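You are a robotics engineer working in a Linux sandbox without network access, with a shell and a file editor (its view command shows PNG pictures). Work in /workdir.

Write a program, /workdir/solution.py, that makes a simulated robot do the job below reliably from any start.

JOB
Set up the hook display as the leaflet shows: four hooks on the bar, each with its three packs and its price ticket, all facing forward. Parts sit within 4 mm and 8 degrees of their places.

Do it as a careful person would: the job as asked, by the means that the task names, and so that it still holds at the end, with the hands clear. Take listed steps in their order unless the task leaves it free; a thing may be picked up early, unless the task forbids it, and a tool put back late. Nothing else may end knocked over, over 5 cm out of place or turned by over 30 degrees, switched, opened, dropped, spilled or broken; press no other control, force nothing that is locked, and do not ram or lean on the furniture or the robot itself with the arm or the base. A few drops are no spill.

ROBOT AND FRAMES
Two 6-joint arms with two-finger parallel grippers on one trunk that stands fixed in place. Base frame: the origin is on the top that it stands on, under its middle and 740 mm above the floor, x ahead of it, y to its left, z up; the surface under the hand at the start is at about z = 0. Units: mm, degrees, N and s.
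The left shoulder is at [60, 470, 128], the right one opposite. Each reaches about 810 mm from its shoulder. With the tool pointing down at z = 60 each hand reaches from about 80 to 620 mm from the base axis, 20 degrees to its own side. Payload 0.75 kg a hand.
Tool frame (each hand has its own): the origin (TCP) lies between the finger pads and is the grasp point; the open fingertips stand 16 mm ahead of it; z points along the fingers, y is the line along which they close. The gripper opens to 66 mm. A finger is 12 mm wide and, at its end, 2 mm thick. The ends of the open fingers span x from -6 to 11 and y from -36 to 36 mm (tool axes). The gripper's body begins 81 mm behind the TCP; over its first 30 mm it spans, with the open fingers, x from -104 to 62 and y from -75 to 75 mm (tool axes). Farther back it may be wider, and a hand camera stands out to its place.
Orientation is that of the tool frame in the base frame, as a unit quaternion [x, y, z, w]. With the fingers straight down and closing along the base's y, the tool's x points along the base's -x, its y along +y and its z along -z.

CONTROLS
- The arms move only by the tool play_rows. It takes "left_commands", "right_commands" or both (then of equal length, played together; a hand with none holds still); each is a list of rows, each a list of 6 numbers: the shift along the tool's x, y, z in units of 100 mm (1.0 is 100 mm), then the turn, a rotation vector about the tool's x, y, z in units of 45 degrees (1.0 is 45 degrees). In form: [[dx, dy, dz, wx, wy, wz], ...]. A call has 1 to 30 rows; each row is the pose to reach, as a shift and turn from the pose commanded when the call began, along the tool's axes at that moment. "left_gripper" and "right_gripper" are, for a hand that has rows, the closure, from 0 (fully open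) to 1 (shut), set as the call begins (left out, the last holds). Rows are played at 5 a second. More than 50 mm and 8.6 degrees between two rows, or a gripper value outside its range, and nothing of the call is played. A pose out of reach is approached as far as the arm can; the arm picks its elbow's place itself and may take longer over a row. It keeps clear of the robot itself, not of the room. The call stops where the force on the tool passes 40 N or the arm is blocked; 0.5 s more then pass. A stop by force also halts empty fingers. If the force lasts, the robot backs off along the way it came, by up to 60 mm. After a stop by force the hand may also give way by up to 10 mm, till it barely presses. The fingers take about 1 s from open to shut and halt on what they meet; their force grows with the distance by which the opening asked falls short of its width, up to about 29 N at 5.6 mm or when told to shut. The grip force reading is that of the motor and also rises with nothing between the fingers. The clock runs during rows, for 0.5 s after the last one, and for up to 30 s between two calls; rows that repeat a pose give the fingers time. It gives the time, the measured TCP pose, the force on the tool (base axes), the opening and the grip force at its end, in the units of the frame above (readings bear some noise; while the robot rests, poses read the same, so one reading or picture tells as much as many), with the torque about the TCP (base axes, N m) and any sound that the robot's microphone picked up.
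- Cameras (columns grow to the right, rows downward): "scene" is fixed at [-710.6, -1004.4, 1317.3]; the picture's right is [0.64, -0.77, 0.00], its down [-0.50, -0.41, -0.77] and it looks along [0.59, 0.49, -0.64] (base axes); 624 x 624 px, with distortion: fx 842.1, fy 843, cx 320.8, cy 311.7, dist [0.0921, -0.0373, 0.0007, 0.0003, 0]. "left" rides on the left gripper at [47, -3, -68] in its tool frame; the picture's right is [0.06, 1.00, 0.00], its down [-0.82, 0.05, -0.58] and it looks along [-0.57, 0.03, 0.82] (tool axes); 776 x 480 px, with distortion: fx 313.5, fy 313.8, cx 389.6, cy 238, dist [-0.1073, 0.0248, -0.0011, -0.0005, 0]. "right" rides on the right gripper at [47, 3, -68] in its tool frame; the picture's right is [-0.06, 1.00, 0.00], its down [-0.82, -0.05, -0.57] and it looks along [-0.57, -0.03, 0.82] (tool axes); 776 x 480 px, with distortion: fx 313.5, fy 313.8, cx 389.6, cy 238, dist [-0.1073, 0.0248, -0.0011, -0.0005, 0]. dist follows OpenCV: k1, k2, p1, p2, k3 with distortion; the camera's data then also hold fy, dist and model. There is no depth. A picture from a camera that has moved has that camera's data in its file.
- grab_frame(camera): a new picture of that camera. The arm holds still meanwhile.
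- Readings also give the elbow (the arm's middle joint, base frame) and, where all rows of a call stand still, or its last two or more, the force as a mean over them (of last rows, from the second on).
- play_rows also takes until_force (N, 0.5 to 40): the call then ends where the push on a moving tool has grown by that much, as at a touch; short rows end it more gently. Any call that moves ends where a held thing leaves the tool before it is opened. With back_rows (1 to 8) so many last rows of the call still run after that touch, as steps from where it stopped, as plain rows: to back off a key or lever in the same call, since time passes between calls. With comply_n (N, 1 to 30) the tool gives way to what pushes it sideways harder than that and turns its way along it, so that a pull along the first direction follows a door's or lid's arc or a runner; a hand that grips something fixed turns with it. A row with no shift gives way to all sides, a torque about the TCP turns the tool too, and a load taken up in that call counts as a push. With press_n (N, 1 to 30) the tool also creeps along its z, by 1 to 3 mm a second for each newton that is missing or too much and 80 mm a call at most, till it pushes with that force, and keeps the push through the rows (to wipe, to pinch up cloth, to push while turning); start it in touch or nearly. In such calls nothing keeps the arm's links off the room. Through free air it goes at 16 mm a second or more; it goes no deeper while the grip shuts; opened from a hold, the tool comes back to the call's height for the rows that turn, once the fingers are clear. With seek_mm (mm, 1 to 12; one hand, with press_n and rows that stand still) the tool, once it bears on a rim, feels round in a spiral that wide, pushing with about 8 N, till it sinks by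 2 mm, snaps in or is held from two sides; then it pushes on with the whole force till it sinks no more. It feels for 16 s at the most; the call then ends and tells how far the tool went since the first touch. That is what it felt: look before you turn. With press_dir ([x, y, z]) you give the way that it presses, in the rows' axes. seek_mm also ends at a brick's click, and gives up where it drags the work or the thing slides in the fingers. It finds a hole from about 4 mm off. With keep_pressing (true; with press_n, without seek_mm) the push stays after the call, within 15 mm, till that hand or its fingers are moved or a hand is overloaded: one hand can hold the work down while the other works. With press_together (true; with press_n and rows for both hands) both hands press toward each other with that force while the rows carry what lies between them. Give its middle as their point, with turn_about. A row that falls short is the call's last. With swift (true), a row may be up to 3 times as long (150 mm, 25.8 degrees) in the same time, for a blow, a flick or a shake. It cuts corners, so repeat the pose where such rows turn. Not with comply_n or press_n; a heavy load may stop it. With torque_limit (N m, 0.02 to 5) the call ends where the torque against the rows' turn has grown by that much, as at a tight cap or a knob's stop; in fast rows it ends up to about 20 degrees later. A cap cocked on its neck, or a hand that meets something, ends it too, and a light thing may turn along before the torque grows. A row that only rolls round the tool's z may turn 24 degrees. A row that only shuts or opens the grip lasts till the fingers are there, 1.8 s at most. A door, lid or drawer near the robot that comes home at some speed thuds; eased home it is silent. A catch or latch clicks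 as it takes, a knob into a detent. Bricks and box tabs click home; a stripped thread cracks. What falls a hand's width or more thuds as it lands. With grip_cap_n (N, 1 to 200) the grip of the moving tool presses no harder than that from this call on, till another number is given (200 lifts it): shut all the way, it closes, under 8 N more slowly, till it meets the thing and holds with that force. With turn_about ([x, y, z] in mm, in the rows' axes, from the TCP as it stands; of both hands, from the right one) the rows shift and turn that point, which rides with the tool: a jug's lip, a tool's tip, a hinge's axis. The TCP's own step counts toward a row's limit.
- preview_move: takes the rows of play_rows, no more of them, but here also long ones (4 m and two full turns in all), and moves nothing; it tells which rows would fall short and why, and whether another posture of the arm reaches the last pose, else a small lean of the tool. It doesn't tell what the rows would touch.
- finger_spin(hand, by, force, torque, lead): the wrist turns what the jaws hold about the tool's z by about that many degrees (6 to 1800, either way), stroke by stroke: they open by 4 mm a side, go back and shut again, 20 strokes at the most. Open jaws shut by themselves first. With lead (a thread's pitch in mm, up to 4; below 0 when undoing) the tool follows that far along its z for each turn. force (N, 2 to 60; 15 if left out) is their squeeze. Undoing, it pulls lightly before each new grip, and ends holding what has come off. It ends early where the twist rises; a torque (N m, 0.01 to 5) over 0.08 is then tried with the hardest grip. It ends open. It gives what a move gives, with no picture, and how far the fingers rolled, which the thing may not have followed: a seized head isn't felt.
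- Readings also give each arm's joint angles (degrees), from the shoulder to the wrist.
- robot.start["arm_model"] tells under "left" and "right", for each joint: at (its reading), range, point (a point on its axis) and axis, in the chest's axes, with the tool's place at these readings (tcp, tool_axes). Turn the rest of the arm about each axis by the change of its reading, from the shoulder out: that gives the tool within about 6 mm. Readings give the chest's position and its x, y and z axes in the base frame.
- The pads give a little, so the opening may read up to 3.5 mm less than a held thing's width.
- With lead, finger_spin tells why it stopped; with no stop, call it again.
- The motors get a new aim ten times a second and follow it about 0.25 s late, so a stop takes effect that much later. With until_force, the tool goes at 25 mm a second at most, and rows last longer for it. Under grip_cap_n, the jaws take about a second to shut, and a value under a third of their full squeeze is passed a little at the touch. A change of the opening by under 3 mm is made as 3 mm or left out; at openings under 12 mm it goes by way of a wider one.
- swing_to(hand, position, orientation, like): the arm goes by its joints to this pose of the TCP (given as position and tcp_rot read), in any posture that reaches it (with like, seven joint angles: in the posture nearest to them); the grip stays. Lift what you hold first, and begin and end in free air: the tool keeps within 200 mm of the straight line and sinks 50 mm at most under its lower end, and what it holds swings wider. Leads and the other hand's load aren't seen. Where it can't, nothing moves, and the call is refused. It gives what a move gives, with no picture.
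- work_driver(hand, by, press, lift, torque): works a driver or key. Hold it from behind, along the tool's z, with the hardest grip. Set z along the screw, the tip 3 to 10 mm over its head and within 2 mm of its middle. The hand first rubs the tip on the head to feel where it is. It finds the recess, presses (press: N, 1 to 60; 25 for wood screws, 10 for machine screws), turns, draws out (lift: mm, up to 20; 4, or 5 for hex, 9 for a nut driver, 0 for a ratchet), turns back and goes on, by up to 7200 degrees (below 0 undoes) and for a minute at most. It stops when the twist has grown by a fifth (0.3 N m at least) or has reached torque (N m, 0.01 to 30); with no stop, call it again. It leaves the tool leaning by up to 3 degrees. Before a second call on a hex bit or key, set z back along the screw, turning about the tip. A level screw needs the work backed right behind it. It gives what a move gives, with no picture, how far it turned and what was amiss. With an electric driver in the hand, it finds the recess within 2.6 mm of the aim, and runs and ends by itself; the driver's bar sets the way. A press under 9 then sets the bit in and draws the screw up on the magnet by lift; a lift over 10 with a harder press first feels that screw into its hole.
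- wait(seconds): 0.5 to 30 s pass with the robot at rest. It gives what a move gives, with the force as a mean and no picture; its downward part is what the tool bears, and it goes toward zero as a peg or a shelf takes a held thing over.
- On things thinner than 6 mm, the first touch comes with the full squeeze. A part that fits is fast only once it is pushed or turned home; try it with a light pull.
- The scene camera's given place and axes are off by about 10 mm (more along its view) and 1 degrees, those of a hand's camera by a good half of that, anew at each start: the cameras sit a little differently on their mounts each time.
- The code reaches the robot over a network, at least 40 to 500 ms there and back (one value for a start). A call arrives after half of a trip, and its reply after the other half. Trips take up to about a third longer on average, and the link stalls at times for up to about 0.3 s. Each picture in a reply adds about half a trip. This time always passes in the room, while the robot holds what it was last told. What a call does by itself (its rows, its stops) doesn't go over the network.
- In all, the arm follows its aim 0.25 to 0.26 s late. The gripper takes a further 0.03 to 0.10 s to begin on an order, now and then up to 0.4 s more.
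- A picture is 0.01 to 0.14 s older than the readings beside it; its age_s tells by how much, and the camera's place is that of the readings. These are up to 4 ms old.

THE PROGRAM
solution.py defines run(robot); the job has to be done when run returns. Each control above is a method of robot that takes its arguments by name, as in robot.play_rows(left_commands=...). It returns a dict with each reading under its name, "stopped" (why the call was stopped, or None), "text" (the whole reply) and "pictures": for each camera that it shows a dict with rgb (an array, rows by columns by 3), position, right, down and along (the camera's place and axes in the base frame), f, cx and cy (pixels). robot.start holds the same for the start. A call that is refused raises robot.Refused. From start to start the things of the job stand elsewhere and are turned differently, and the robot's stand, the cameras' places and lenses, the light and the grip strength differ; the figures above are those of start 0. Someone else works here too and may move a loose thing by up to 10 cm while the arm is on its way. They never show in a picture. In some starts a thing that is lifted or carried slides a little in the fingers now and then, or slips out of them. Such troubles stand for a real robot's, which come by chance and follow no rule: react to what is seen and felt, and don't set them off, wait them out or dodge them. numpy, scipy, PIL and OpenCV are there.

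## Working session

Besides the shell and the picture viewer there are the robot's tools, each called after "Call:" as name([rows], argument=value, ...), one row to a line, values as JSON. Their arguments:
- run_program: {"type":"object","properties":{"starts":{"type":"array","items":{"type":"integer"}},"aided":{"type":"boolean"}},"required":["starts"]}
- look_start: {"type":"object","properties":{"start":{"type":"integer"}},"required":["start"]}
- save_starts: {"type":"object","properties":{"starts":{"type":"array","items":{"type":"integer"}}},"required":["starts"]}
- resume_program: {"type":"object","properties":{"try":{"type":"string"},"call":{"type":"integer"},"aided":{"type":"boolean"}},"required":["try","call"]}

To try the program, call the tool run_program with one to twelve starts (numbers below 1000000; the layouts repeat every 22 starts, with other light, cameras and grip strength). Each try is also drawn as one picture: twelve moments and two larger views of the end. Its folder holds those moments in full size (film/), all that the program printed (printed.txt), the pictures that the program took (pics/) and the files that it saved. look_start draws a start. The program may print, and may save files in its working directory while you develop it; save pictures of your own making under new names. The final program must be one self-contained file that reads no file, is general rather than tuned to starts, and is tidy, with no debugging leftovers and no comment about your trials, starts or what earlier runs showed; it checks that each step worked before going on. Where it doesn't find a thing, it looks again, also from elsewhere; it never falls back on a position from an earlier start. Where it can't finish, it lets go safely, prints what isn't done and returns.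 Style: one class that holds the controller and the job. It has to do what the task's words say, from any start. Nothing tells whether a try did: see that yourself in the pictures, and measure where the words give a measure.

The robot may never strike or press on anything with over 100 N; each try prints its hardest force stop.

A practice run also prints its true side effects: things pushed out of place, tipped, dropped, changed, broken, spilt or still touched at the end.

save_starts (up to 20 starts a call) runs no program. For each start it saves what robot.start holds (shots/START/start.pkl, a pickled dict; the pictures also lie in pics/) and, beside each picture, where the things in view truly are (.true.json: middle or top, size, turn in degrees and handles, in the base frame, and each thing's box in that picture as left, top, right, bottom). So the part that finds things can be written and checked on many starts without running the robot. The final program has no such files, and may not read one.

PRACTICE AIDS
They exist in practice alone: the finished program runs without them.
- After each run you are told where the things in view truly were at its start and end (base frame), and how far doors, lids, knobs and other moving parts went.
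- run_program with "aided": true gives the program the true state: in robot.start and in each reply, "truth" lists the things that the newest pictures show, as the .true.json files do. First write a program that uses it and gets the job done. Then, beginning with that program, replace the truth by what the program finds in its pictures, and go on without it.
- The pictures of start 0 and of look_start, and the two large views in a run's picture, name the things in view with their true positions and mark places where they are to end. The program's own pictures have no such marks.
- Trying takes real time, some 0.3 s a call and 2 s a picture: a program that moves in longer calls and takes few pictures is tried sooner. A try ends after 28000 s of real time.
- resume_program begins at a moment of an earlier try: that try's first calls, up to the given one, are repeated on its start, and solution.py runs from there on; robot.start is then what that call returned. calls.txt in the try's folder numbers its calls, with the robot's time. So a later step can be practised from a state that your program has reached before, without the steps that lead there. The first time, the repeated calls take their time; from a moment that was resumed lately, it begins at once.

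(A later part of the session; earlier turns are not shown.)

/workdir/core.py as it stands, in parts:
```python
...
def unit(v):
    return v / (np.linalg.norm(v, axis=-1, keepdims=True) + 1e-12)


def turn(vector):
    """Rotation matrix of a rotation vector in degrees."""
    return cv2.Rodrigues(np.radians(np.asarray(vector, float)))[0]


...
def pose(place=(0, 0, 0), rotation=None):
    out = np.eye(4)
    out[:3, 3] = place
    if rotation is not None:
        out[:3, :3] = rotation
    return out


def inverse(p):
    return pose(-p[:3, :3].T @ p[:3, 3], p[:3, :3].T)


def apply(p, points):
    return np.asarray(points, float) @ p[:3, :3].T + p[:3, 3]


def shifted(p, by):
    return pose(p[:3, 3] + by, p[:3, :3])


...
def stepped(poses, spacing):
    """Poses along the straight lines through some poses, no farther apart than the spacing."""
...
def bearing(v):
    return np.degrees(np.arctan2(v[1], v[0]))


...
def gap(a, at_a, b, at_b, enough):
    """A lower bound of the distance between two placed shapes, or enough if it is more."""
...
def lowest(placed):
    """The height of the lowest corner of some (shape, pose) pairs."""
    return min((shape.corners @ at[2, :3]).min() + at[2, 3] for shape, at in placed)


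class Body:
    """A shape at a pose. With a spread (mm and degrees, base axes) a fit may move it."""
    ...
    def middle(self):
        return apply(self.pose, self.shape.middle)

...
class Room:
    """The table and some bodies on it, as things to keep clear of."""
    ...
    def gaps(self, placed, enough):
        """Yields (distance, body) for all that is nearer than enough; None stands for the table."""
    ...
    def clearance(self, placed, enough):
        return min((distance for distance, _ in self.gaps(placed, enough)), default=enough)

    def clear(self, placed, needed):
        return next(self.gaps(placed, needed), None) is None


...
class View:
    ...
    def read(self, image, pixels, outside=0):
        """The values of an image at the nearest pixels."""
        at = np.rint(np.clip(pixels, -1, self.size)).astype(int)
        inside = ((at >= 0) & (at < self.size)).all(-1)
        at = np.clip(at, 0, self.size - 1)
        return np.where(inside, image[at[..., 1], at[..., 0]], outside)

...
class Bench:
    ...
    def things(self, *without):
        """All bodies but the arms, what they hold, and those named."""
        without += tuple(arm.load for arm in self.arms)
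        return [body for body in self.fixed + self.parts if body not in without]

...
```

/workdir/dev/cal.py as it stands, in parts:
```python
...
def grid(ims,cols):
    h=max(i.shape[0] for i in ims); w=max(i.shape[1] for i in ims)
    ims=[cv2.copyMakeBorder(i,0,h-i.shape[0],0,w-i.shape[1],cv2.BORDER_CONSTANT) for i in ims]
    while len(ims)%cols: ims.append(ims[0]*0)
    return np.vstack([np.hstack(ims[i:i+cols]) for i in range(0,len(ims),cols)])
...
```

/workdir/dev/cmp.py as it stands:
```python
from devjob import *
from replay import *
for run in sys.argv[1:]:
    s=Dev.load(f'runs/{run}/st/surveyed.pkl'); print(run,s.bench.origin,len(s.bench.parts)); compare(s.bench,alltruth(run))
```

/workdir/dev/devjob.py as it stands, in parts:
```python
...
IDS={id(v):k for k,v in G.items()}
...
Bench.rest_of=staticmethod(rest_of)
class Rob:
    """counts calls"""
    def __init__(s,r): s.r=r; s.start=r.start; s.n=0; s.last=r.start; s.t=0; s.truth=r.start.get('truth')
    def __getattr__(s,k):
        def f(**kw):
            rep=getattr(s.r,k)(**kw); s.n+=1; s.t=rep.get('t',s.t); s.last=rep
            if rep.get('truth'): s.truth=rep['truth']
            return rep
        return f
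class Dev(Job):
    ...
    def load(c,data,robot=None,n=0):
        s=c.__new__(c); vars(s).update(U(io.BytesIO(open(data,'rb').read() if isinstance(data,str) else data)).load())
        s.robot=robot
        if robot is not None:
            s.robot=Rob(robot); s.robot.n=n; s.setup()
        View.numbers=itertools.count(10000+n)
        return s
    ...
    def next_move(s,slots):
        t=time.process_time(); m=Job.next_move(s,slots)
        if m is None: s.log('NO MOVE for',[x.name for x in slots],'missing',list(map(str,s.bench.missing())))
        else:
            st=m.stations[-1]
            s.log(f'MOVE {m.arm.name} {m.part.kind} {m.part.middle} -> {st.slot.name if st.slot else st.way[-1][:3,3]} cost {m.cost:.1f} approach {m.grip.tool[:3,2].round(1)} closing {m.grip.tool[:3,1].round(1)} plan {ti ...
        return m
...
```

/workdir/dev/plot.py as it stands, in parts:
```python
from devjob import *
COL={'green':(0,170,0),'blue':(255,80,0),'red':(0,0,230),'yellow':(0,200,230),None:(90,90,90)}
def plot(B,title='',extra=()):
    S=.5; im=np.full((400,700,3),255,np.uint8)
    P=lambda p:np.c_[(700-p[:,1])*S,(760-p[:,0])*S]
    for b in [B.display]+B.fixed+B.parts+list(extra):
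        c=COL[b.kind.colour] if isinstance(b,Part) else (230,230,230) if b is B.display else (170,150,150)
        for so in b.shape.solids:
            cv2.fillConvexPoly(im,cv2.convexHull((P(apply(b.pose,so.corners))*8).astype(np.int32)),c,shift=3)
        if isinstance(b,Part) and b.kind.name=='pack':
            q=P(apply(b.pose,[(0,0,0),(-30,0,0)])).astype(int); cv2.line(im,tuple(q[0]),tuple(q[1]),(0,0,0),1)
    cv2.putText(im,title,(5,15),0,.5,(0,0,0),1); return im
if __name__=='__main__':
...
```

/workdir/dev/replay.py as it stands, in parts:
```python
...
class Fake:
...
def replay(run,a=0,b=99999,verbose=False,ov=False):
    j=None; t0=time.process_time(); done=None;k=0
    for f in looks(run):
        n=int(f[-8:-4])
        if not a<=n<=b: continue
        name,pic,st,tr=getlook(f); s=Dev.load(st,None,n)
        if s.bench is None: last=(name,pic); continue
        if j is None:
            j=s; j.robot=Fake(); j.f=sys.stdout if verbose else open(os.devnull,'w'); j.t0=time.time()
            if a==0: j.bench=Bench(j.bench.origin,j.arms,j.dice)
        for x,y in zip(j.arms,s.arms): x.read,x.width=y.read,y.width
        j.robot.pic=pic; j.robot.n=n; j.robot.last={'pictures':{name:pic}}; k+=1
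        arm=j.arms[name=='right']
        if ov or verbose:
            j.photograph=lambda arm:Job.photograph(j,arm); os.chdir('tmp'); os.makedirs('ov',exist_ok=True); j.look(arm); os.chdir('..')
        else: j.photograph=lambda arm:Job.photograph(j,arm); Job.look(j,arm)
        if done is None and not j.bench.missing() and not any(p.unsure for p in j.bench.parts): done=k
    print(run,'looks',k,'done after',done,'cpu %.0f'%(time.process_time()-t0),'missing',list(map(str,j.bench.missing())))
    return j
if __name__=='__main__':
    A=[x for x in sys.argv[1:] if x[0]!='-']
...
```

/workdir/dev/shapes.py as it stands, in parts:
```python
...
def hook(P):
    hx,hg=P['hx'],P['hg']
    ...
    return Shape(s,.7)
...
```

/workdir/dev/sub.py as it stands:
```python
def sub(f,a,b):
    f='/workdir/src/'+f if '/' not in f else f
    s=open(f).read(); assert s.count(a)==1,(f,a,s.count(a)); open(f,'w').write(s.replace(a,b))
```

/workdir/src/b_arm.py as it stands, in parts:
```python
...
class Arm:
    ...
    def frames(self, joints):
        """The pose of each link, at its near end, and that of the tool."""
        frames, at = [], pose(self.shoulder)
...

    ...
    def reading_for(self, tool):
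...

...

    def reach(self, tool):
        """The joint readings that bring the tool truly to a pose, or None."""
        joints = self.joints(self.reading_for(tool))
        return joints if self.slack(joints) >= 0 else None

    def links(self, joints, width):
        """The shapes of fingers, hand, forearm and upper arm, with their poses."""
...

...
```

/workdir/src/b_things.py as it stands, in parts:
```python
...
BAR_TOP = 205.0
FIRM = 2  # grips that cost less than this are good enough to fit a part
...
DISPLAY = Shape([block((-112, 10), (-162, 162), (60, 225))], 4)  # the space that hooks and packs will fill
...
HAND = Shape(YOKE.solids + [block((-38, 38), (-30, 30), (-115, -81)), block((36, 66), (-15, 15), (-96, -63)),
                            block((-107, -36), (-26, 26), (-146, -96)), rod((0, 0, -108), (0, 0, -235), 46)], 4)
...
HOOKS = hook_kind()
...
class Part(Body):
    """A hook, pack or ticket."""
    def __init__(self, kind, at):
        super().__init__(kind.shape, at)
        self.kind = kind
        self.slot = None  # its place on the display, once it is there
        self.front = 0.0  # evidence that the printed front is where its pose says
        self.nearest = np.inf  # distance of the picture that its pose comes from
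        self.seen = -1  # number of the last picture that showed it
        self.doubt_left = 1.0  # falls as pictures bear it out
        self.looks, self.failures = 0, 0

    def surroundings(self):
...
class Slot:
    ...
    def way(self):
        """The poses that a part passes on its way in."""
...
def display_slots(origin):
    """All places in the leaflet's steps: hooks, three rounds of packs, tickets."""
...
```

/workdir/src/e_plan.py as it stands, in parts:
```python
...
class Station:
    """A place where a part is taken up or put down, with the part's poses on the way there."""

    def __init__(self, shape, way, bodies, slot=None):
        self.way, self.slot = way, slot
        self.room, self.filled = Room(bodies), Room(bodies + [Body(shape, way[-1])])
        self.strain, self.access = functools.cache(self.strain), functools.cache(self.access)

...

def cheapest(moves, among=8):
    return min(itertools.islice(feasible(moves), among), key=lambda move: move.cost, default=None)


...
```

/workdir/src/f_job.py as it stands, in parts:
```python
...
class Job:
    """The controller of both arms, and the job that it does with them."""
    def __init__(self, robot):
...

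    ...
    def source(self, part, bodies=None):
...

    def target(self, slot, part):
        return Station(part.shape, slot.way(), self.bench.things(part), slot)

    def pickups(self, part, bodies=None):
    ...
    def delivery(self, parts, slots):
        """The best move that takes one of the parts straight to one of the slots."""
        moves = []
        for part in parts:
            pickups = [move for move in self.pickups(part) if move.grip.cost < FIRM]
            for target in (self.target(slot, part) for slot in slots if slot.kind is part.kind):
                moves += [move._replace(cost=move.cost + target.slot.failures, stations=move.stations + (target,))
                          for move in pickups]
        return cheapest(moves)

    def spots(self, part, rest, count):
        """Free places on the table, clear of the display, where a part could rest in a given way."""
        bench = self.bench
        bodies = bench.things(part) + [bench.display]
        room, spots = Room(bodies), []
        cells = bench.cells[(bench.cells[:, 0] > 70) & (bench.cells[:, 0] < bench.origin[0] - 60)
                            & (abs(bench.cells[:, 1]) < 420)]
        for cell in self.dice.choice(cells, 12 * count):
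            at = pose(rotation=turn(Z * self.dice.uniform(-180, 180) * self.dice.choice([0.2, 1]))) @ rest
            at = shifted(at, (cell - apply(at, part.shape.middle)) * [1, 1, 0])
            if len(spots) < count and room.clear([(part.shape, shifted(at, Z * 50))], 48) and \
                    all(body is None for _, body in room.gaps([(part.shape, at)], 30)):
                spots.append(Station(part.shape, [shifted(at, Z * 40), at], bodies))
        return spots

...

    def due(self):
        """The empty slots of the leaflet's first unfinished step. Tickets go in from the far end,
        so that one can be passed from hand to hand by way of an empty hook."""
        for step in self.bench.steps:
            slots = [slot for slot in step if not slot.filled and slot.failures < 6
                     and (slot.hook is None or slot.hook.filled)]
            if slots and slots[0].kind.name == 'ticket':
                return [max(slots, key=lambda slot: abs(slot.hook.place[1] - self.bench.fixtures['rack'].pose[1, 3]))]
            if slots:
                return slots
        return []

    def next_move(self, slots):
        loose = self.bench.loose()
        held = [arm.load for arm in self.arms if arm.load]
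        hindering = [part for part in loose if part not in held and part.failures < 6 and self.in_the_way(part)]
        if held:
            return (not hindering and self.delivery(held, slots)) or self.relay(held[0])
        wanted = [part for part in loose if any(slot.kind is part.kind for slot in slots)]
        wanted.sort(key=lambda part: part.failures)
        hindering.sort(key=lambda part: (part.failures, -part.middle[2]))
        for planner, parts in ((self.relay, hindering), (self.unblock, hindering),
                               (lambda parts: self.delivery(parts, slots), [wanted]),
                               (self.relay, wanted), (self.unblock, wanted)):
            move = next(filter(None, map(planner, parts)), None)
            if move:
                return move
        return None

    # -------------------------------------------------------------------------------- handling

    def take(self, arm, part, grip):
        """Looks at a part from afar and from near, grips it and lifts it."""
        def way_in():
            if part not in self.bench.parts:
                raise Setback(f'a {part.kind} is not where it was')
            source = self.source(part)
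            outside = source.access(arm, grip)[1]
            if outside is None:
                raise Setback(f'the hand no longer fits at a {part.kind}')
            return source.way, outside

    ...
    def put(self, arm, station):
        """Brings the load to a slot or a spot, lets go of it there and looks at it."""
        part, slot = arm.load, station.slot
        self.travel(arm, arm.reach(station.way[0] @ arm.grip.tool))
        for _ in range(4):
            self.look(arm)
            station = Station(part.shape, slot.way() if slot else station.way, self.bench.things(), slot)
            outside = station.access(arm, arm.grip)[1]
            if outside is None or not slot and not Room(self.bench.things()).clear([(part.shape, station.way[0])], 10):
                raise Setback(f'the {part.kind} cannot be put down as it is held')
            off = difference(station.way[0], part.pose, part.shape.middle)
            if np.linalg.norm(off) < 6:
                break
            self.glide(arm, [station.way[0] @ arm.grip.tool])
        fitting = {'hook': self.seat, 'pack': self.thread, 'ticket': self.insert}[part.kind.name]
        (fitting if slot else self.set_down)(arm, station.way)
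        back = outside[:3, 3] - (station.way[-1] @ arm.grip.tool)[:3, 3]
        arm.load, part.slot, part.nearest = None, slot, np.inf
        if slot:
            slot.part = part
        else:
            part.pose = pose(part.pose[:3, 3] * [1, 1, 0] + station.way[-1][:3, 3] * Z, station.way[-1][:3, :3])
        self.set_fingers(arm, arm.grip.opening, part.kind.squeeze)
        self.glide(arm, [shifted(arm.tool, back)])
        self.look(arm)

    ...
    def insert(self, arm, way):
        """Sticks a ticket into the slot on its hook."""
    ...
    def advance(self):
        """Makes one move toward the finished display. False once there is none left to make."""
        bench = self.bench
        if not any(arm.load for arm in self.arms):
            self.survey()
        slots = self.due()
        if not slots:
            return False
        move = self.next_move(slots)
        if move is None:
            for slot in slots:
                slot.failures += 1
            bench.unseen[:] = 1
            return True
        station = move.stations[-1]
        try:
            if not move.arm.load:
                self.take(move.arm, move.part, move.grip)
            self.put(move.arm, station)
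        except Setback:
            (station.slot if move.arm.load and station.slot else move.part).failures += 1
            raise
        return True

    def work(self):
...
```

```bash
cd /workdir && python dev/cmp.py $(ls runs | grep ^014) | cut -c1-150; python - <<'E'
import sys; sys.path.insert(0,'dev')
from sub import sub
s=open('src/f_job.py').read()
a=s.index("    def spots(self"); b=s.index("    def due(self")
s=s[:a]+'''    def spots(self, part, rest, avoid):
        """Free places on the table, clear of the display, where a part could rest in a given way."""
        bench = self.bench
        bodies = bench.things(part) + [bench.display]
        room, spots = Room(bodies), []
        cells = bench.cells[(bench.cells[:, 0] > 70) & (bench.cells[:, 0] < bench.origin[0] - 20)
                            & (abs(bench.cells[:, 1]) < 600)]
        cells = cells[np.linalg.norm((cells - (avoid or part).middle)[:, :2], axis=1) > (170 if avoid else 0)]
        for space in (48, 32, 20):
            for cell in self.dice.choice(cells, 900):
                at = pose(rotation=turn(Z * self.dice.uniform(-180, 180) * self.dice.choice([0.2, 1]))) @ rest
                at = shifted(at, (cell - apply(at, part.shape.middle)) * [1, 1, 0])
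                if len(spots) < 90 and room.clear([(part.shape, shifted(at, Z * 50))], space) and \\
                        all(body is None for _, body in room.gaps([(part.shape, at)], 0.65 * space)) and \\
                        gap(part.shape, at, DISPLAY, bench.display.pose, 48) >= 48:
                    spots.append(Station(part.shape, [shifted(at, Z * 40), at], bodies, cost=(48 - space) / 14))
            if len(spots) > 60:
                break
        return spots

    def goals(self, part):
        """Some arms and grips, as moves, with which a part could be fitted once its turn has come."""
        bench, goals = self.bench, []
        bodies = [body for body in bench.things(part) if body in bench.fixed or body.slot]
        slots = [slot for slot in bench.slots if slot.kind is part.kind and not slot.filled]
        for slot, arm in itertools.product(slots if part.kind is HOOKS else slots[:1], self.arms):
            target = Station(part.shape, slot.way(), bodies)
            goals += itertools.islice(feasible([Move(grip.cost, arm, part, grip, (target,))
                                                for grip in part.kind.grips if grip.cost < FIRM]), 6)
        return goals

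    def relay(self, part, avoid=None):
        """The best move that puts a part down elsewhere, if possible where it can be taken to a
        slot. A ticket is put into an empty hook."""
        bench, ticket = self.bench, part.kind.name == 'ticket'
        goals, pickups, makeshift = self.goals(part), self.pickups(part), None
        for rest in [pose(Z * BAR_TOP)] if ticket else part.kind.rests[:3]:
            suited = [move for move in pickups if lowest([(HAND, rest @ move.grip.tool)]) > 8]
            by_arm = [feasible([move for move in suited if move.arm is arm]) for arm in self.arms]
            spots, tried = None, set()
            while firsts := [move for moves in by_arm for move in itertools.islice(moves, 10)]:
                if spots is None:
                    spots = [self.target(slot, part) for slot in bench.steps[-1] if slot.hook.part and not slot.part
                             ] if ticket else self.spots(part, rest, avoid)
                moves = []
                for spot in spots:
                    onward = min((goal.cost + spot.strain(goal.arm, goal.grip) for goal in goals), default=np.inf)
                    far = np.linalg.norm((spot.way[-1] - part.pose)[:2, 3]) / 700
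                    aside = np.linalg.norm(spot.way[-1][:2, 3] - (bench.origin[0] - 230, 0)) / 150
                    moves += [move._replace(cost=move.cost + spot.cost + far + min(onward, 8 + aside), stations=(spot,))
                              for move in firsts if spot not in tried]
                for move in feasible(moves, 150):
                    spot = move.stations[0]
                    if spot not in tried:
                        tried.add(spot)
                        if any(feasible([goal._replace(stations=(spot,)) for goal in goals])):
                            return move
                        makeshift = makeshift or move
                if len(tried) > 15:
                    break
            if makeshift and not ticket:
                return makeshift
        return None

    def unblock(self, part):
        """A move that clears away a neighbour which keeps the hand from a part."""
        def choices(*gone):
            return len(list(itertools.islice(feasible(self.pickups(part, self.bench.things(part, *gone))), 6)))

        neighbours = sorted((p for p in self.bench.loose() if p is not part and p.kind.name != 'ticket' and p.moves < 4),
                            key=lambda p: np.linalg.norm(p.middle - part.middle))[:4]
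        now = choices()
        if choices(*neighbours) > now:
            for count in (1, 2, 3, 4):
                for gone in itertools.combinations(neighbours, count):
                    if choices(*gone) > now:
                        move = next(filter(None, (self.relay(p, part) for p in gone)), None)
                        if move:
                            return move
        return None

    def in_the_way(self, part):
        """Whether a loose part would hinder the display, or be hard to reach once that is full."""
        bench = self.bench
        if part.kind.name == 'ticket' or part.failures > 5:
            return False
        distance = gap(part.shape, part.pose, DISPLAY, bench.display.pose, 150)
        if distance < 42:
            return True
        if not part.reachable and (distance < 150 or part.middle[0] > bench.origin[0]):
            move = cheapest(self.pickups(part, bench.fixed + [bench.display]), 4)
            part.reachable = move is not None and move.cost < 4
            return not part.reachable and not any(slot.filled for slot in bench.steps[1])
        return False

'''+s[b:]
a=s.index("    def next_move(self"); b=s.index("    # -------------------------------------------------------------------------------- handling")
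s=s[:a]+'''    def next_move(self, slots):
        """What hinders is cleared away first; then the parts that are due go to their slots."""
        held = [arm.load for arm in self.arms if arm.load]
        loose = [part for part in self.bench.loose() if part not in held and part.moves < 7]
        hindering = sorted(filter(self.in_the_way, loose), key=lambda part: (part.failures, -part.middle[2]))
        if held:
            return self.delivery(held, slots) or self.relay(held[0])
        wanted = sorted((part for part in loose if any(slot.kind is part.kind for slot in slots)),
                        key=lambda part: part.failures + part.moves)
        deliver = functools.partial(self.delivery, slots=slots)
        for planner, parts in ((deliver, [hindering] * (len(hindering) == 1)), (self.relay, hindering),
                               (self.unblock, hindering), (deliver, [wanted]), (self.relay, wanted),
                               (self.unblock, wanted)):
            move = next(filter(None, map(planner, parts)), None)
            if move:
                return move
        return None

'''+s[b:]
open('src/f_job.py','w').write(s)
sub('f_job.py',"""        for part in parts:
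            pickups = [move for move in self.pickups(part) if move.grip.cost < FIRM]
            for target in (self.target(slot, part) for slot in slots if slot.kind is part.kind):
                moves += [move._replace(cost=move.cost + target.slot.failures, stations=move.stations + (target,))
                          for move in pickups]
""","""        for part in parts:
            pickups = [move for move in self.pickups(part) if move.grip.cost < FIRM]
            for target in (self.target(slot, part) for slot in slots if slot.kind is part.kind):
                moves += [move._replace(cost=move.cost + target.cost, stations=(target,) + move.stations)
                          for move in pickups]
""")
sub('f_job.py',"""        return Station(part.shape, slot.way(), self.bench.things(part), slot)
""","""        return Station(part.shape, slot.way(), self.bench.things(part), slot, slot.failures)
""")
sub('f_job.py',"station = move.stations[-1]","station = move.stations[0]")
sub('f_job.py',"outside = source.access(arm, grip)[1]","outside = source.way_in(arm, grip)")
sub('f_job.py',"outside = station.access(arm, arm.grip)[1]","outside = station.way_in(arm, arm.grip)")
sub('f_job.py',"""        arm.load, part.slot, part.nearest = None, slot, np.inf
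""","""        arm.load, part.slot, part.nearest, part.reachable = None, slot, np.inf, False
        part.moves += 1
""")
sub('b_things.py',"        self.looks, self.failures = 0, 0\n","        self.reachable = False  # known to stay within reach while the display fills\n        self.looks, self.moves, self.failures = 0, 0, 0\n")
s=open('src/e_plan.py').read()
a=s.index("    def __init__(self, shape, way"); b=s.index("def cheapest")
s=s[:a]+'''    def __init__(self, shape, way, bodies, slot=None, cost=0):
        self.shape, self.way, self.bodies, self.slot, self.cost = shape, way, bodies, slot, cost
        self.strain, self.access = functools.cache(self.strain), functools.cache(self.access)

    @functools.cached_property
    def rooms(self):
        """The surroundings without the part and with it."""
        return Room(self.bodies), Room(self.bodies + [Body(self.shape, self.way[-1])])

    def strain(self, arm, grip):
        """A quick measure of how near the arm would come to its limits."""
        slack = min(arm.slack(arm.joints(at @ grip.tool)) for at in (self.way[0], self.way[-1]))
        return max(1 - slack / 14, 0) if slack > -6 else np.inf

    def access(self, arm, grip, needed=2.0):
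        """What the lack of room costs, and the tool's pose from which the open hand comes in."""
        tool = self.way[-1] @ grip.tool
        held = self.sweep(arm, [at @ grip.tool for at in self.way[::-1]], grip.width, self.rooms[0], needed)
        if held >= 0:
            for back in (-tool[:3, 2], unit(Z - tool[:3, 2]), Z):
                outside = shifted(tool, back * 48)
                empty = self.sweep(arm, [tool, outside], grip.opening, self.rooms[1], needed)
                if empty >= 0:
                    return 2 * (1 - min(held, empty)) ** 2, outside
        return np.inf, None

    def way_in(self, arm, grip):
        """That pose, or None; once the move is under way, less room will do."""
        return next((outside for needed in (2.0, -1.0)
                     if (outside := self.access(arm, grip, needed)[1]) is not None), None)

    @staticmethod
    def sweep(arm, tools, width, room, needed):
        """The room that the arm has along some poses: 1 is ample, below 0 too little."""
        least, before = 11.0, None
        for tool in stepped(tools, 17):
            joints = arm.reach(tool, needed)
            if joints is None or before is not None and abs(joints - before).max() > 20:
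                return -1
            least, before = room.clearance(arm.links(joints, width), least), joints
            if least < needed:
                return -1
        return (least - needed) / (11 - needed)


Move = collections.namedtuple('Move', 'cost arm part grip stations')  # the first station is its goal


def feasible(moves, most=None):
    """Yields the moves that can be made, with their full cost, roughly from the cheapest on."""
    bounds = [move.cost + sum(s.strain(move.arm, move.grip) for s in move.stations) for move in moves]
    for k in np.argsort(bounds)[:most]:
        move, cost = moves[k], bounds[k]
        for station in move.stations:
            if cost < np.inf:
                cost += station.access(move.arm, move.grip)[0]
        if cost < np.inf:
            yield move._replace(cost=cost)


'''+s[b:]
open('src/e_plan.py','w').write(s)
sub('b_arm.py','''    def reach(self, tool):
        """The joint readings that bring the tool truly to a pose, or None."""
        joints = self.joints(self.reading_for(tool))
        return joints if self.slack(joints) >= 0 else None
''','''    def reach(self, tool, slack=-1.0):
        """The joint readings that bring the tool truly to a pose, or None."""
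        joints = self.joints(self.reading_for(tool))
        return joints if self.slack(joints) >= slack else None
''')
sub('/workdir/dev/devjob.py',"st=m.stations[-1]","st=m.stations[0]")
sub('/workdir/dev/devjob.py',"        s.robot=robot\n","        s.robot=robot\n        if s.bench: upgrade(s)\n")
sub('/workdir/dev/devjob.py',"class Rob:","""def upgrade(s):
    for p in s.bench.parts:
        for k,v in vars(Part(p.kind,p.pose)).items(): vars(p).setdefault(k,v)
class Rob:""")
E
dev/build.sh
cat > dev/dry.py <<'E'
# dry.py layout [-v]: planner dry run on a surveyed state (no pictures, perfect motion)
from devjob import *
import replay,glob
class Dry(Dev):
    def log(s,*a):
        s.lines.append(f'[c{time.process_time():.0f}] '+' '.join(map(str,a)))
        if '-v' in sys.argv: print(s.lines[-1],flush=True)
    def save(s,n): pass
    def survey(s): pass
    def play(s,arm,poses,**o): return {}
    def follow(s,arm,path,touching=False):
        arm.read=arm.frames(path[-1])[5]; s.rows+=len(path)+5
        if arm.load: arm.load.pose=arm.tool@inverse(arm.grip.tool)
    def set_fingers(s,arm,w,squeeze=200): arm.width=w or s.cur.width; s.rows+=8
    def look(s,arm):
        for p in s.bench.parts: p.seen=arm.view.number
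        s.nl+=1
        return arm.view
    def take(s,arm,part,grip): s.cur=grip; Job.take(s,arm,part,grip)
    def next_move(s,slots):
        open(f'tmp/dry_last{s.L}.pkl','wb').write(s.state())
        m=Dev.next_move(s,slots)
        if m is None: raise SystemExit
        s.nm+=1; s.worst=max(s.worst,m.cost)
        if s.nm>48: raise SystemExit
        return m
    put=Job.put; settle=Job.settle; carry=Job.carry
def state(L):
    f=glob.glob(f'runs/01[34]_start{L+22}/st/surveyed.pkl')
    if f: return f[0]
    f=f'tmp/L{L}.pkl'
    if not os.path.exists(f):
        j=replay.replay(f'011_start{L}'); del j.photograph; open(f,'wb').write(j.state())
    return f
def dry(L):
    s=Dry.load(state(L)); s.robot=replay.Fake(); s.rows=s.nl=s.nm=s.worst=0; s.lines=[]; s.L=L
    s.bench.steps=display_slots(s.bench.origin); s.bench.slots=sum(s.bench.steps,[])
    try: s.work()
    except SystemExit: pass
    open(f'tmp/dry{L}.txt','w').write('\n'.join(s.lines))
    print(L,'moves',s.nm,'rows',s.rows,'looks',s.nl,'cpu %.0f'%time.process_time(),'undone',[x.name for x in s.bench.slots if not x.filled][:3],'parts',len(s.bench.parts))
if __name__=='__main__': dry(int(sys.argv[1]))
E
time timeout 570 dev/par.sh dev/dry.py 0 1 2 3 4 5 6 7 8 9 10 11 | cut -c1-190
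```

```text
014_start32 [438.3  86.6  -0. ] 20
   red pack [150.5   8.   66.9] rest 0 front 0.9 near 248 doubt 0.14 | lint sheet pack [-1.8 -5.6 -0.1] 1 0
   red pack [244.8 127.   66.8] rest 0 front 5.0 near 477 doubt 0.11 | lint sheet pack [-1.4 -6.5 -0.2] 0 0
   hook [196.4 501.3  16.6] rest 0 front 0.0 near 341 doubt 0.01 | display hook [ 2.1 -4.2 -6.4] 1 0
014_start33 [437.5 -19.1  -0. ] 20
   hook [477.8 564.5  16.6] rest 0 front 0.0 near 347 doubt 0.15 | display hook [-1.7 -2.3 -6.4] -1 0
014_start34 [434.   63.7  -0. ] 20
   hook [316.1 591.8  17. ] rest 0 front 0.0 near 409 doubt 0.02 | display hook [ 3.  -2.9 -6. ] -4 0
   blue pack [150.9 555.9  61.6] rest 0 front 2.2 near 273 doubt 0.14 | rim block pack [-1.1  5.2 -0.4] 1 0
   hook [184.  308.9  17.5] rest 0 front 0.0 near 411 doubt 0.15 | display hook [-4.1 -2.8 -5.5] 5 0
014_start35 [437.9  -8.2  -0. ] 20
014_start37 [436.5 -22.2  -0. ] 20
014_start39 [ 434.7 -117.5   -0. ] 20
   blue pack [357.6 331.8  62. ] rest 0 front 0.7 near 355 doubt 0.02 | rim block pack [-0.1  1.3 -0. ] 179 0
   hook [542.9 244.8  16.4] rest 0 front 0.0 near 433 doubt 0.23 | display hook [-0.7  5.4 -6.6] 2 0
014_start42 [433.5 -68.3   0. ] 20
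014_start43 [431.5  76.7   0. ] 20
011_start0 looks 30 done after 11 cpu 42 missing []
0 moves 29 rows 4451 looks 170 cpu 59 undone [] parts 20
1 moves 22 rows 3370 looks 129 cpu 39 undone ['yellow pack 3', 'green ticket', 'blue ticket'] parts 20
2 moves 6 rows 853 looks 34 cpu 17 undone ['hook 3', 'hook 4', 'green pack 1'] parts 20
3 moves 7 rows 993 looks 41 cpu 12 undone ['hook 3', 'green pack 1', 'blue pack 1'] parts 20
011_start4 looks 15 done after 11 cpu 30 missing []
4 moves 26 rows 4077 looks 149 cpu 78 undone ['yellow pack 3', 'green ticket', 'blue ticket'] parts 20
5 moves 29 rows 4521 looks 169 cpu 19 undone [] parts 20
6 moves 6 rows 863 looks 36 cpu 8 undone ['hook 4', 'green pack 1', 'blue pack 1'] parts 20
7 moves 5 rows 713 looks 31 cpu 9 undone ['hook 2', 'green pack 1', 'blue pack 1'] parts 20
8 moves 15 rows 1979 looks 81 cpu 18 undone ['hook 4', 'green pack 1', 'blue pack 1'] parts 20
9 moves 6 rows 949 looks 36 cpu 6 undone ['hook 3', 'green pack 1', 'blue pack 1'] parts 20
10 moves 22 rows 3326 looks 129 cpu 23 undone ['yellow pack 3', 'green ticket', 'blue ticket'] parts 20
11 moves 7 rows 1041 looks 41 cpu 8 undone ['hook 3', 'green pack 1', 'blue pack 1'] parts 20
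real	2m32.687s
user	4m52.782s
sys	0m4.570s
```

```bash
cd /workdir && cat > dev/why.py <<'E'
from devjob import *
from plot import plot
import collections
def why(st,arm,grip):
    if st.strain(arm,grip)==np.inf: return 'far'
    tool=st.way[-1]@grip.tool
    for nm,tools,w,room in (('held',[at@grip.tool for at in st.way[::-1]],grip.width,st.rooms[0]),('open',[tool,shifted(tool,-tool[:3,2]*48)],grip.opening,st.rooms[1])):
        for k,t in enumerate(stepped(tools,17)):
            j=arm.reach(t,2)
            if j is None:
                j=arm.joints(arm.reading_for(t)); return f'{nm}-lim{np.argmin(np.minimum(j-arm.limits[:,0],arm.limits[:,1]-j))}'
            for i,l in enumerate(arm.links(j,w)):
                for d,b in room.gaps([l],2):
                    return f"{nm}{min(k,1)}-{['fing','fing','hand','fore','upper'][i]}-{'table' if b is None else IDS.get(id(b.shape),'?')}"
    return 'ok'
ims=[]
for L in sys.argv[1:]:
    s=Dev.load(f'tmp/dry_last{L}.pkl'); B=s.bench; ims.append(plot(B,L)); slots=s.due()
    print('==',L,B.origin,[x.name for x in slots])
    for p in B.loose():
        if any(x.kind is p.kind for x in slots):
            st=s.source(p); print(' ',p.kind,p.middle,round(bearing(p.pose[:3,0])),'moves',p.moves,'way',[(w[:3,3]-p.pose[:3,3]).round().tolist() for w in st.way[:1]])
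            for arm in s.arms: print('    ',arm.name,collections.Counter(why(st,arm,g) for g in p.kind.grips).most_common(7))
            for x in slots[:1]:
                st=s.target(x,p)
                for arm in s.arms: print('   ->',arm.name,collections.Counter(why(st,arm,g) for g in p.kind.grips if g.cost<FIRM).most_common(7))
cv2.imwrite('tmp/m.png',grid(ims,2))
E
python dev/why.py 1 2 3 4 6 7 8 9 10 11 | tr -d "'" | cut -c1-230
```

```text
== 1 [389.3  40.5  -0. ] [yellow pack 3]
  yellow pack [458.8  50.1  55.1] -105 moves 0 way [[0.0, 0.0, 45.0]]
     left [(far, 89), (held0-fing-gSTAND, 46), (held0-hand-gSTAND, 18), (held-lim1, 6), (held0-hand-table, 3)]
     right [(far, 143), (held0-fing-gSTAND, 18), (held-lim1, 1)]
   -> left [(far, 67), (held0-fing-syellow pack, 5), (ok, 4), (held-lim1, 4), (held-lim2, 2), (held0-fing-gHOOK, 2)]
   -> right [(ok, 37), (far, 15), (held0-fing-syellow pack, 11), (held-lim4, 6), (held0-hand-gSTAND, 6), (held0-fing-gHOOK, 4), (held0-hand-gHOOK, 2)]
== 2 [436.1 -23.7  -0. ] [hook 3, hook 4]
  hook [390.7 -26.1  15.2] -43 moves 0 way [[0.0, 0.0, 45.0]]
     left [(far, 131), (held0-hand-gSTAND, 9), (held0-fing-table, 8), (held0-fing-gSTAND, 6), (held-lim1, 4), (held0-hand-gHOOK, 3), (held1-hand-gHOOK, 1)]
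     right [(far, 97), (held0-fing-gSTAND, 34), (held0-fing-table, 13), (held-lim1, 11), (held0-hand-gSTAND, 7), (held-lim3, 2)]
   -> left [(far, 60), (held0-hand-gHOOK, 2), (held0-fing-gSTAND, 1), (held0-hand-gSTAND, 1)]
   -> right [(far, 33), (ok, 13), (held0-fing-gSTAND, 9), (held-lim2, 7), (open-lim2, 1), (held0-hand-gSTAND, 1)]
  hook [509.4  16.   22.5] 107 moves 0 way [[0.0, 0.0, 45.0]]
     left [(far, 125), (held0-fing-gSTAND, 32), (held-lim1, 4), (held0-fing-table, 2), (held-lim5, 1)]
     right [(far, 148), (held-lim1, 10), (held0-fing-gSTAND, 5), (held-lim3, 1)]
   -> left [(far, 60), (held0-hand-gHOOK, 2), (held0-fing-gSTAND, 1), (held0-hand-gSTAND, 1)]
   -> right [(far, 33), (ok, 13), (held0-fing-gSTAND, 9), (held-lim2, 7), (open-lim2, 1), (held0-hand-gSTAND, 1)]
== 3 [438.4 -18.9   0. ] [hook 3]
  hook [425.1 161.3  23.1] -25 moves 0 way [[0.0, 0.0, 45.0]]
     left [(far, 80), (held0-fing-gSTAND, 57), (held-lim5, 7), (held-lim4, 6), (held-lim1, 5), (held0-fing-table, 4), (held0-hand-table, 3)]
     right [(far, 150), (held-lim1, 6), (held-lim4, 4), (held0-fing-gSTAND, 2), (held-lim3, 2)]
   -> left [(far, 60), (held0-hand-gHOOK, 2), (held0-fing-gSTAND, 1), (held0-hand-gSTAND, 1)]
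   -> right [(far, 34), (ok, 13), (held0-fing-gSTAND, 10), (held-lim2, 5), (open-lim2, 1), (held0-hand-gSTAND, 1)]
== 4 [385.2 -66.2  -0. ] [yellow pack 3]
  yellow pack [432.2   3.8  56.8] 105 moves 0 way [[0.0, 0.0, 45.0]]
     left [(far, 103), (held0-fing-gSTAND, 53), (held-lim1, 6)]
     right [(far, 97), (held0-fing-gSTAND, 59), (held-lim1, 6)]
   -> left [(far, 80), (held0-fing-sred pack, 2), (held-lim2, 1), (held0-fing-gHOOK, 1)]
   -> right [(ok, 36), (far, 11), (held0-fing-gHOOK, 10), (held0-fing-syellow pack, 8), (held0-hand-gSTAND, 7), (held-lim4, 5), (held0-hand-gHOOK, 2)]
== 6 [380.2 -67.3   0. ] [hook 4]
  hook [538.   11.7  20.9] -170 moves 0 way [[0.0, 0.0, 45.0]]
     left [(far, 138), (held0-hand-gSTAND, 8), (held0-hand-table, 7), (held-lim1, 6), (held0-fing-gSTAND, 4), (open0-fing-table, 1)]
     right [(far, 139), (held-lim1, 11), (held0-fing-gSTAND, 8), (held0-hand-sblue pack, 3), (held0-hand-gSTAND, 2), (held0-hand-table, 1)]
   -> left [(far, 64)]
   -> right [(ok, 23), (held0-fing-gSTAND, 21), (far, 10), (held-lim4, 6), (open-lim4, 4)]
== 7 [ 438.1 -112.5   -0. ] [hook 2]
  hook [530.1  62.2  23.5] -64 moves 0 way [[0.0, 0.0, 45.0]]
     left [(far, 137), (held0-hand-gSTAND, 18), (held-lim1, 4), (held0-fing-gSTAND, 3), (held0-hand-table, 1), (held0-fing-table, 1)]
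     right [(far, 151), (held0-fing-gSTAND, 7), (held-lim1, 4), (held0-hand-gSTAND, 2)]
   -> left [(far, 60), (held0-hand-gSTAND, 2), (held-lim2, 1), (held0-hand-gHOOK, 1)]
   -> right [(far, 34), (held0-fing-gSTAND, 14), (ok, 9), (held-lim2, 4), (open-lim2, 2), (held0-hand-gHOOK, 1)]
== 8 [440.8  89.4  -0. ] [hook 4]
  hook [335.8 434.4  16.7] -91 moves 7 way [[0.0, 0.0, 45.0]]
     left [(far, 71), (ok, 47), (held0-fing-table, 12), (held0-hand-table, 8), (held-lim4, 5), (held0-hand-gHOOK, 4), (held0-fing-sblue pack, 4)]
     right [(far, 164)]
   -> left [(far, 58), (held-lim2, 2), (held0-hand-gHOOK, 2), (held0-fing-gSTAND, 1), (held0-hand-gSTAND, 1)]
   -> right [(far, 39), (held0-fing-gSTAND, 15), (ok, 7), (held-lim2, 3)]
== 9 [436.6 -25.5  -0. ] [hook 3]
  hook [507.2 -81.   19.4] 135 moves 0 way [[0.0, 0.0, 45.0]]
     left [(far, 156), (held-lim3, 3), (held-lim4, 3), (held0-fing-gSTAND, 2)]
     right [(far, 152), (held0-fing-gSTAND, 7), (held0-fing-table, 4), (held-lim4, 1)]
   -> left [(far, 61), (held0-hand-gHOOK, 2), (held0-hand-gSTAND, 1)]
   -> right [(far, 33), (ok, 14), (held0-fing-gSTAND, 10), (held-lim2, 4), (open-lim2, 2), (held0-hand-gSTAND, 1)]
== 10 [438.3  86.6  -0. ] [yellow pack 3]
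  yellow pack [629.6   2.   56.7] 89 moves 0 way [[0.0, 0.0, 45.0]]
     left [(far, 160), (held-lim1, 2)]
     right [(far, 162)]
   -> left [(far, 54), (ok, 13), (held-lim2, 4), (held0-fing-sred pack, 4), (held0-fing-gHOOK, 3), (open-lim2, 2), (held-lim1, 2)]
   -> right [(ok, 34), (far, 33), (held0-fing-syellow pack, 5), (open-lim2, 3), (held0-fing-gHOOK, 3), (held0-hand-gHOOK, 2), (held0-hand-table, 2)]
== 11 [437.5 -19.1  -0. ] [hook 3]
  hook [546.7 -13.9  22.9] 31 moves 0 way [[0.0, 0.0, 45.0]]
     left [(far, 146), (held0-hand-table, 7), (held-lim1, 7), (held0-fore-gSTAND, 2), (held0-hand-gSTAND, 2)]
     right [(far, 148), (held0-hand-gSTAND, 8), (held-lim1, 5), (held0-hand-table, 1), (held-lim5, 1), (held0-fore-gSTAND, 1)]
   -> left [(far, 60), (held0-hand-gHOOK, 2), (held0-fing-gSTAND, 1), (held0-hand-gSTAND, 1)]
   -> right [(far, 34), (ok, 13), (held0-fing-gSTAND, 9), (held-lim2, 6), (open-lim2, 1), (held0-hand-gSTAND, 1)]
```

View /workdir/tmp/m.png

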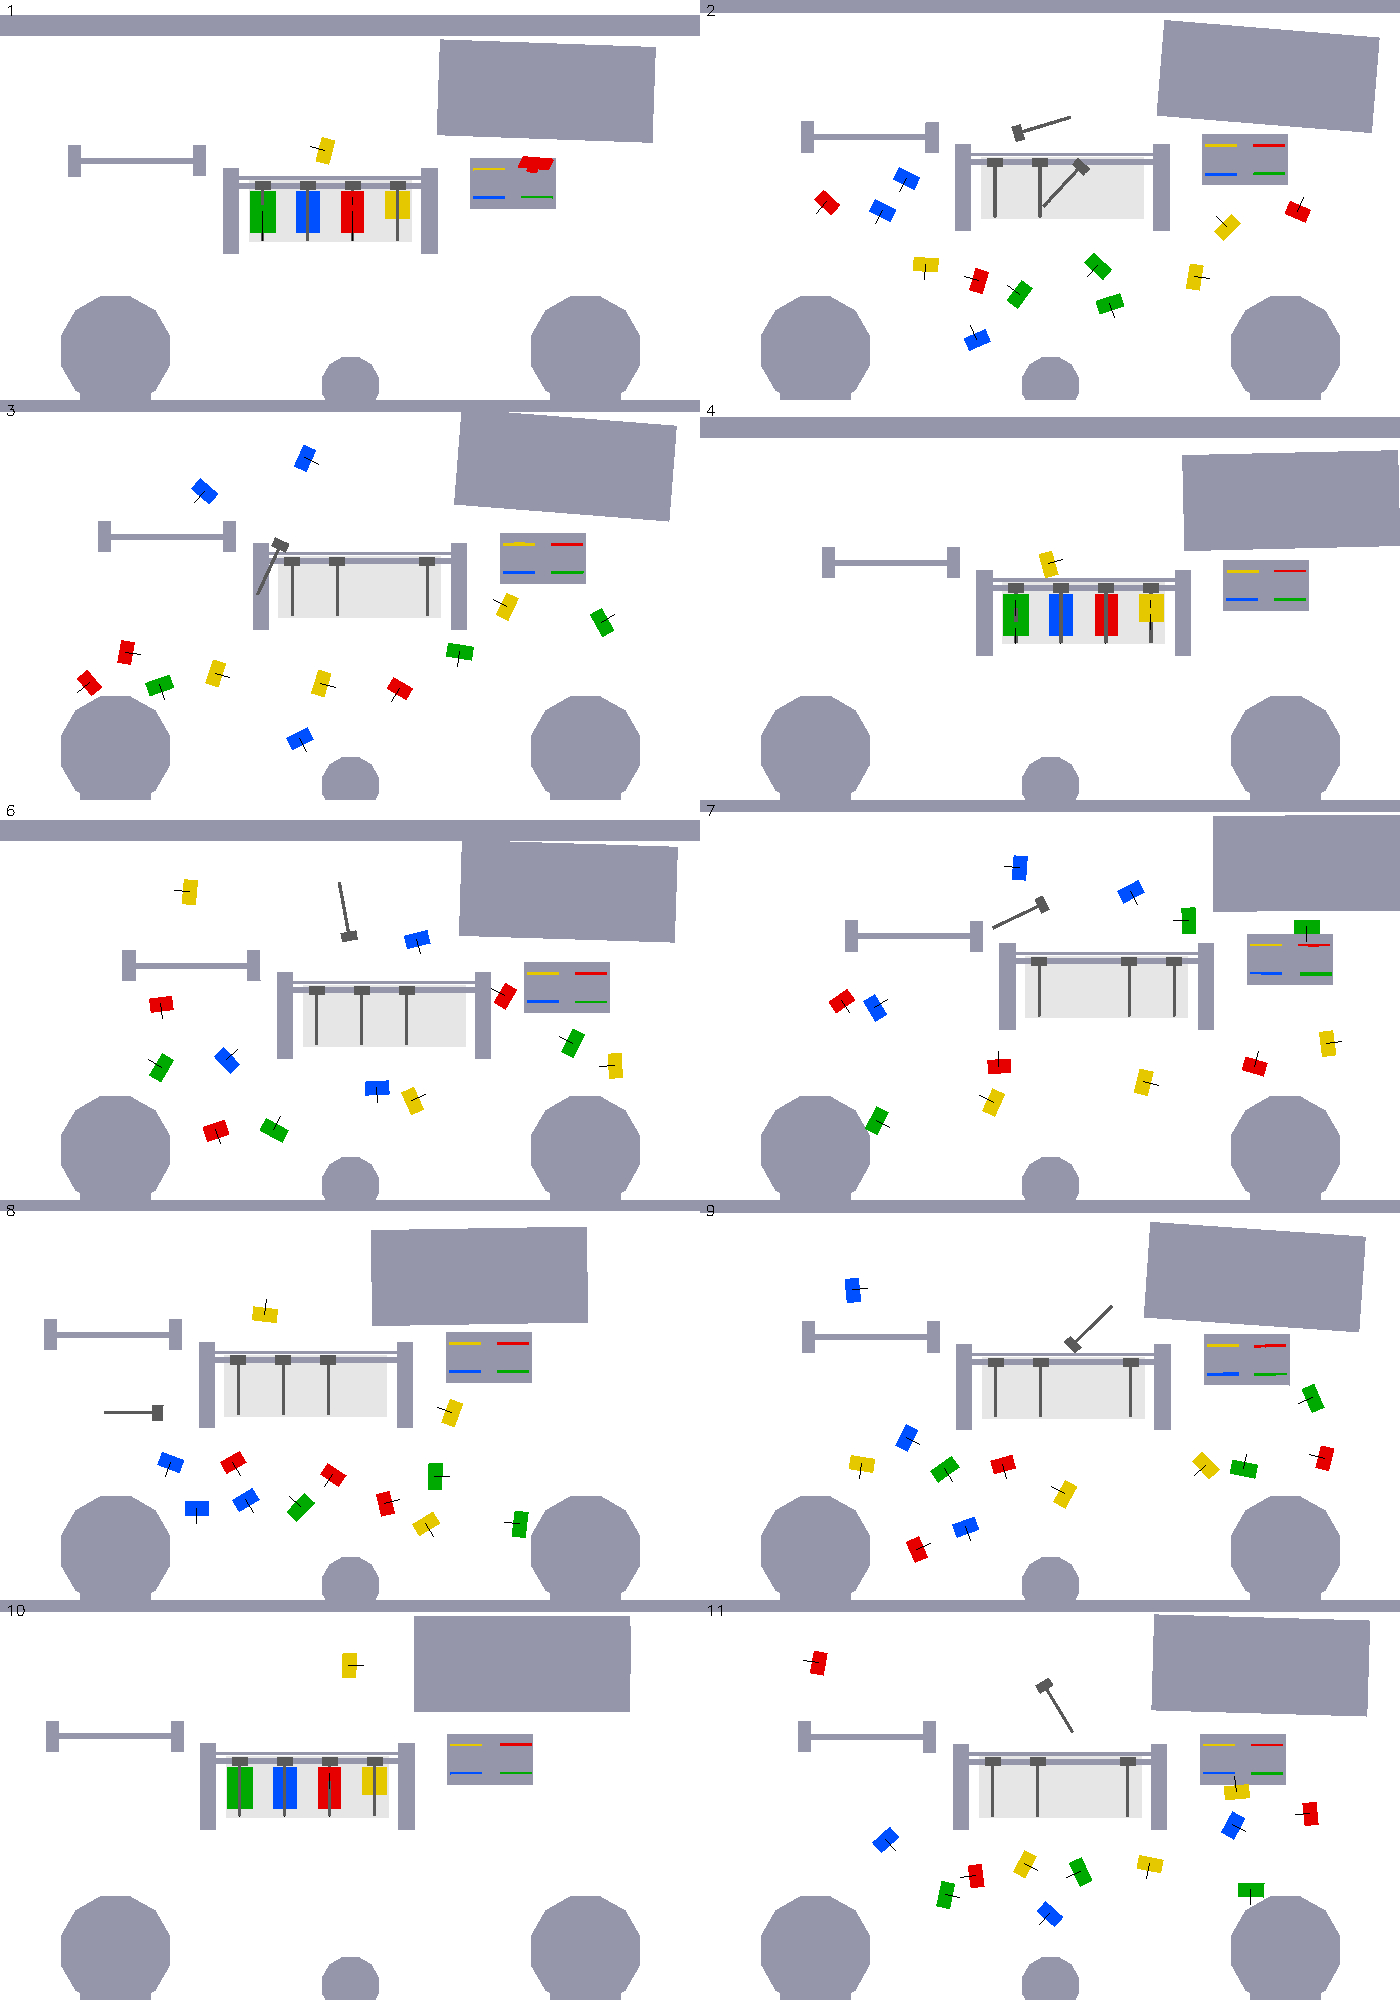

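```bash
cd /workdir && python - <<'E'
import sys; sys.path.insert(0,'dev')
from devjob import *
st=pickle.load(open('shots/0/start.pkl','rb'))
m=st['arm_model']['left']
for k in m: print(k,np.round(m[k],2).tolist())
s=Dev.load('tmp/dry_last2.pkl'); a=s.arms[0]; print(a.limits,a.upper,a.fore,a.hand)
E
```

```text
at [60.87, 26.35, 0.0, 36.54, 0.04, 118.35, 60.52]
range [[-175.0, 175.0], [-104.0, 70.0], [0.0, 0.0], [2.0, 178.0], [-175.0, 175.0], [-105.0, 126.0], [-175.0, 175.0]]
point [[60.0, 470.0, -48.0], [60.0, 470.0, 0.0], [60.0, 470.0, 0.0], [150.8, 307.1, 242.4], [237.4, 151.6, 333.6], [280.8, 73.8, 379.2], [279.6, 75.8, 274.4]]
axis [[0.0, 0.0, -1.0], [0.87, 0.49, 0.0], [0.0, 0.0, 0.0], [0.87, 0.49, 0.0], [-0.43, 0.78, -0.46], [0.87, 0.49, -0.0], [0.01, -0.02, 1.0]]Traceback (most recent call last):
  File "<stdin>", line 5, in <module>
    return _wrapfunc(a, 'round', decimals=decimals, out=out)
    return _wrapit(obj, method, *args, **kwds)
    result = getattr(arr, method)(*args, **kwds)
numpy._core._exceptions._UFuncOutputCastingError: Cannot cast ufunc 'multiply' output from dtype('float64') to dtype('bool') with casting rule 'same_kind'
```

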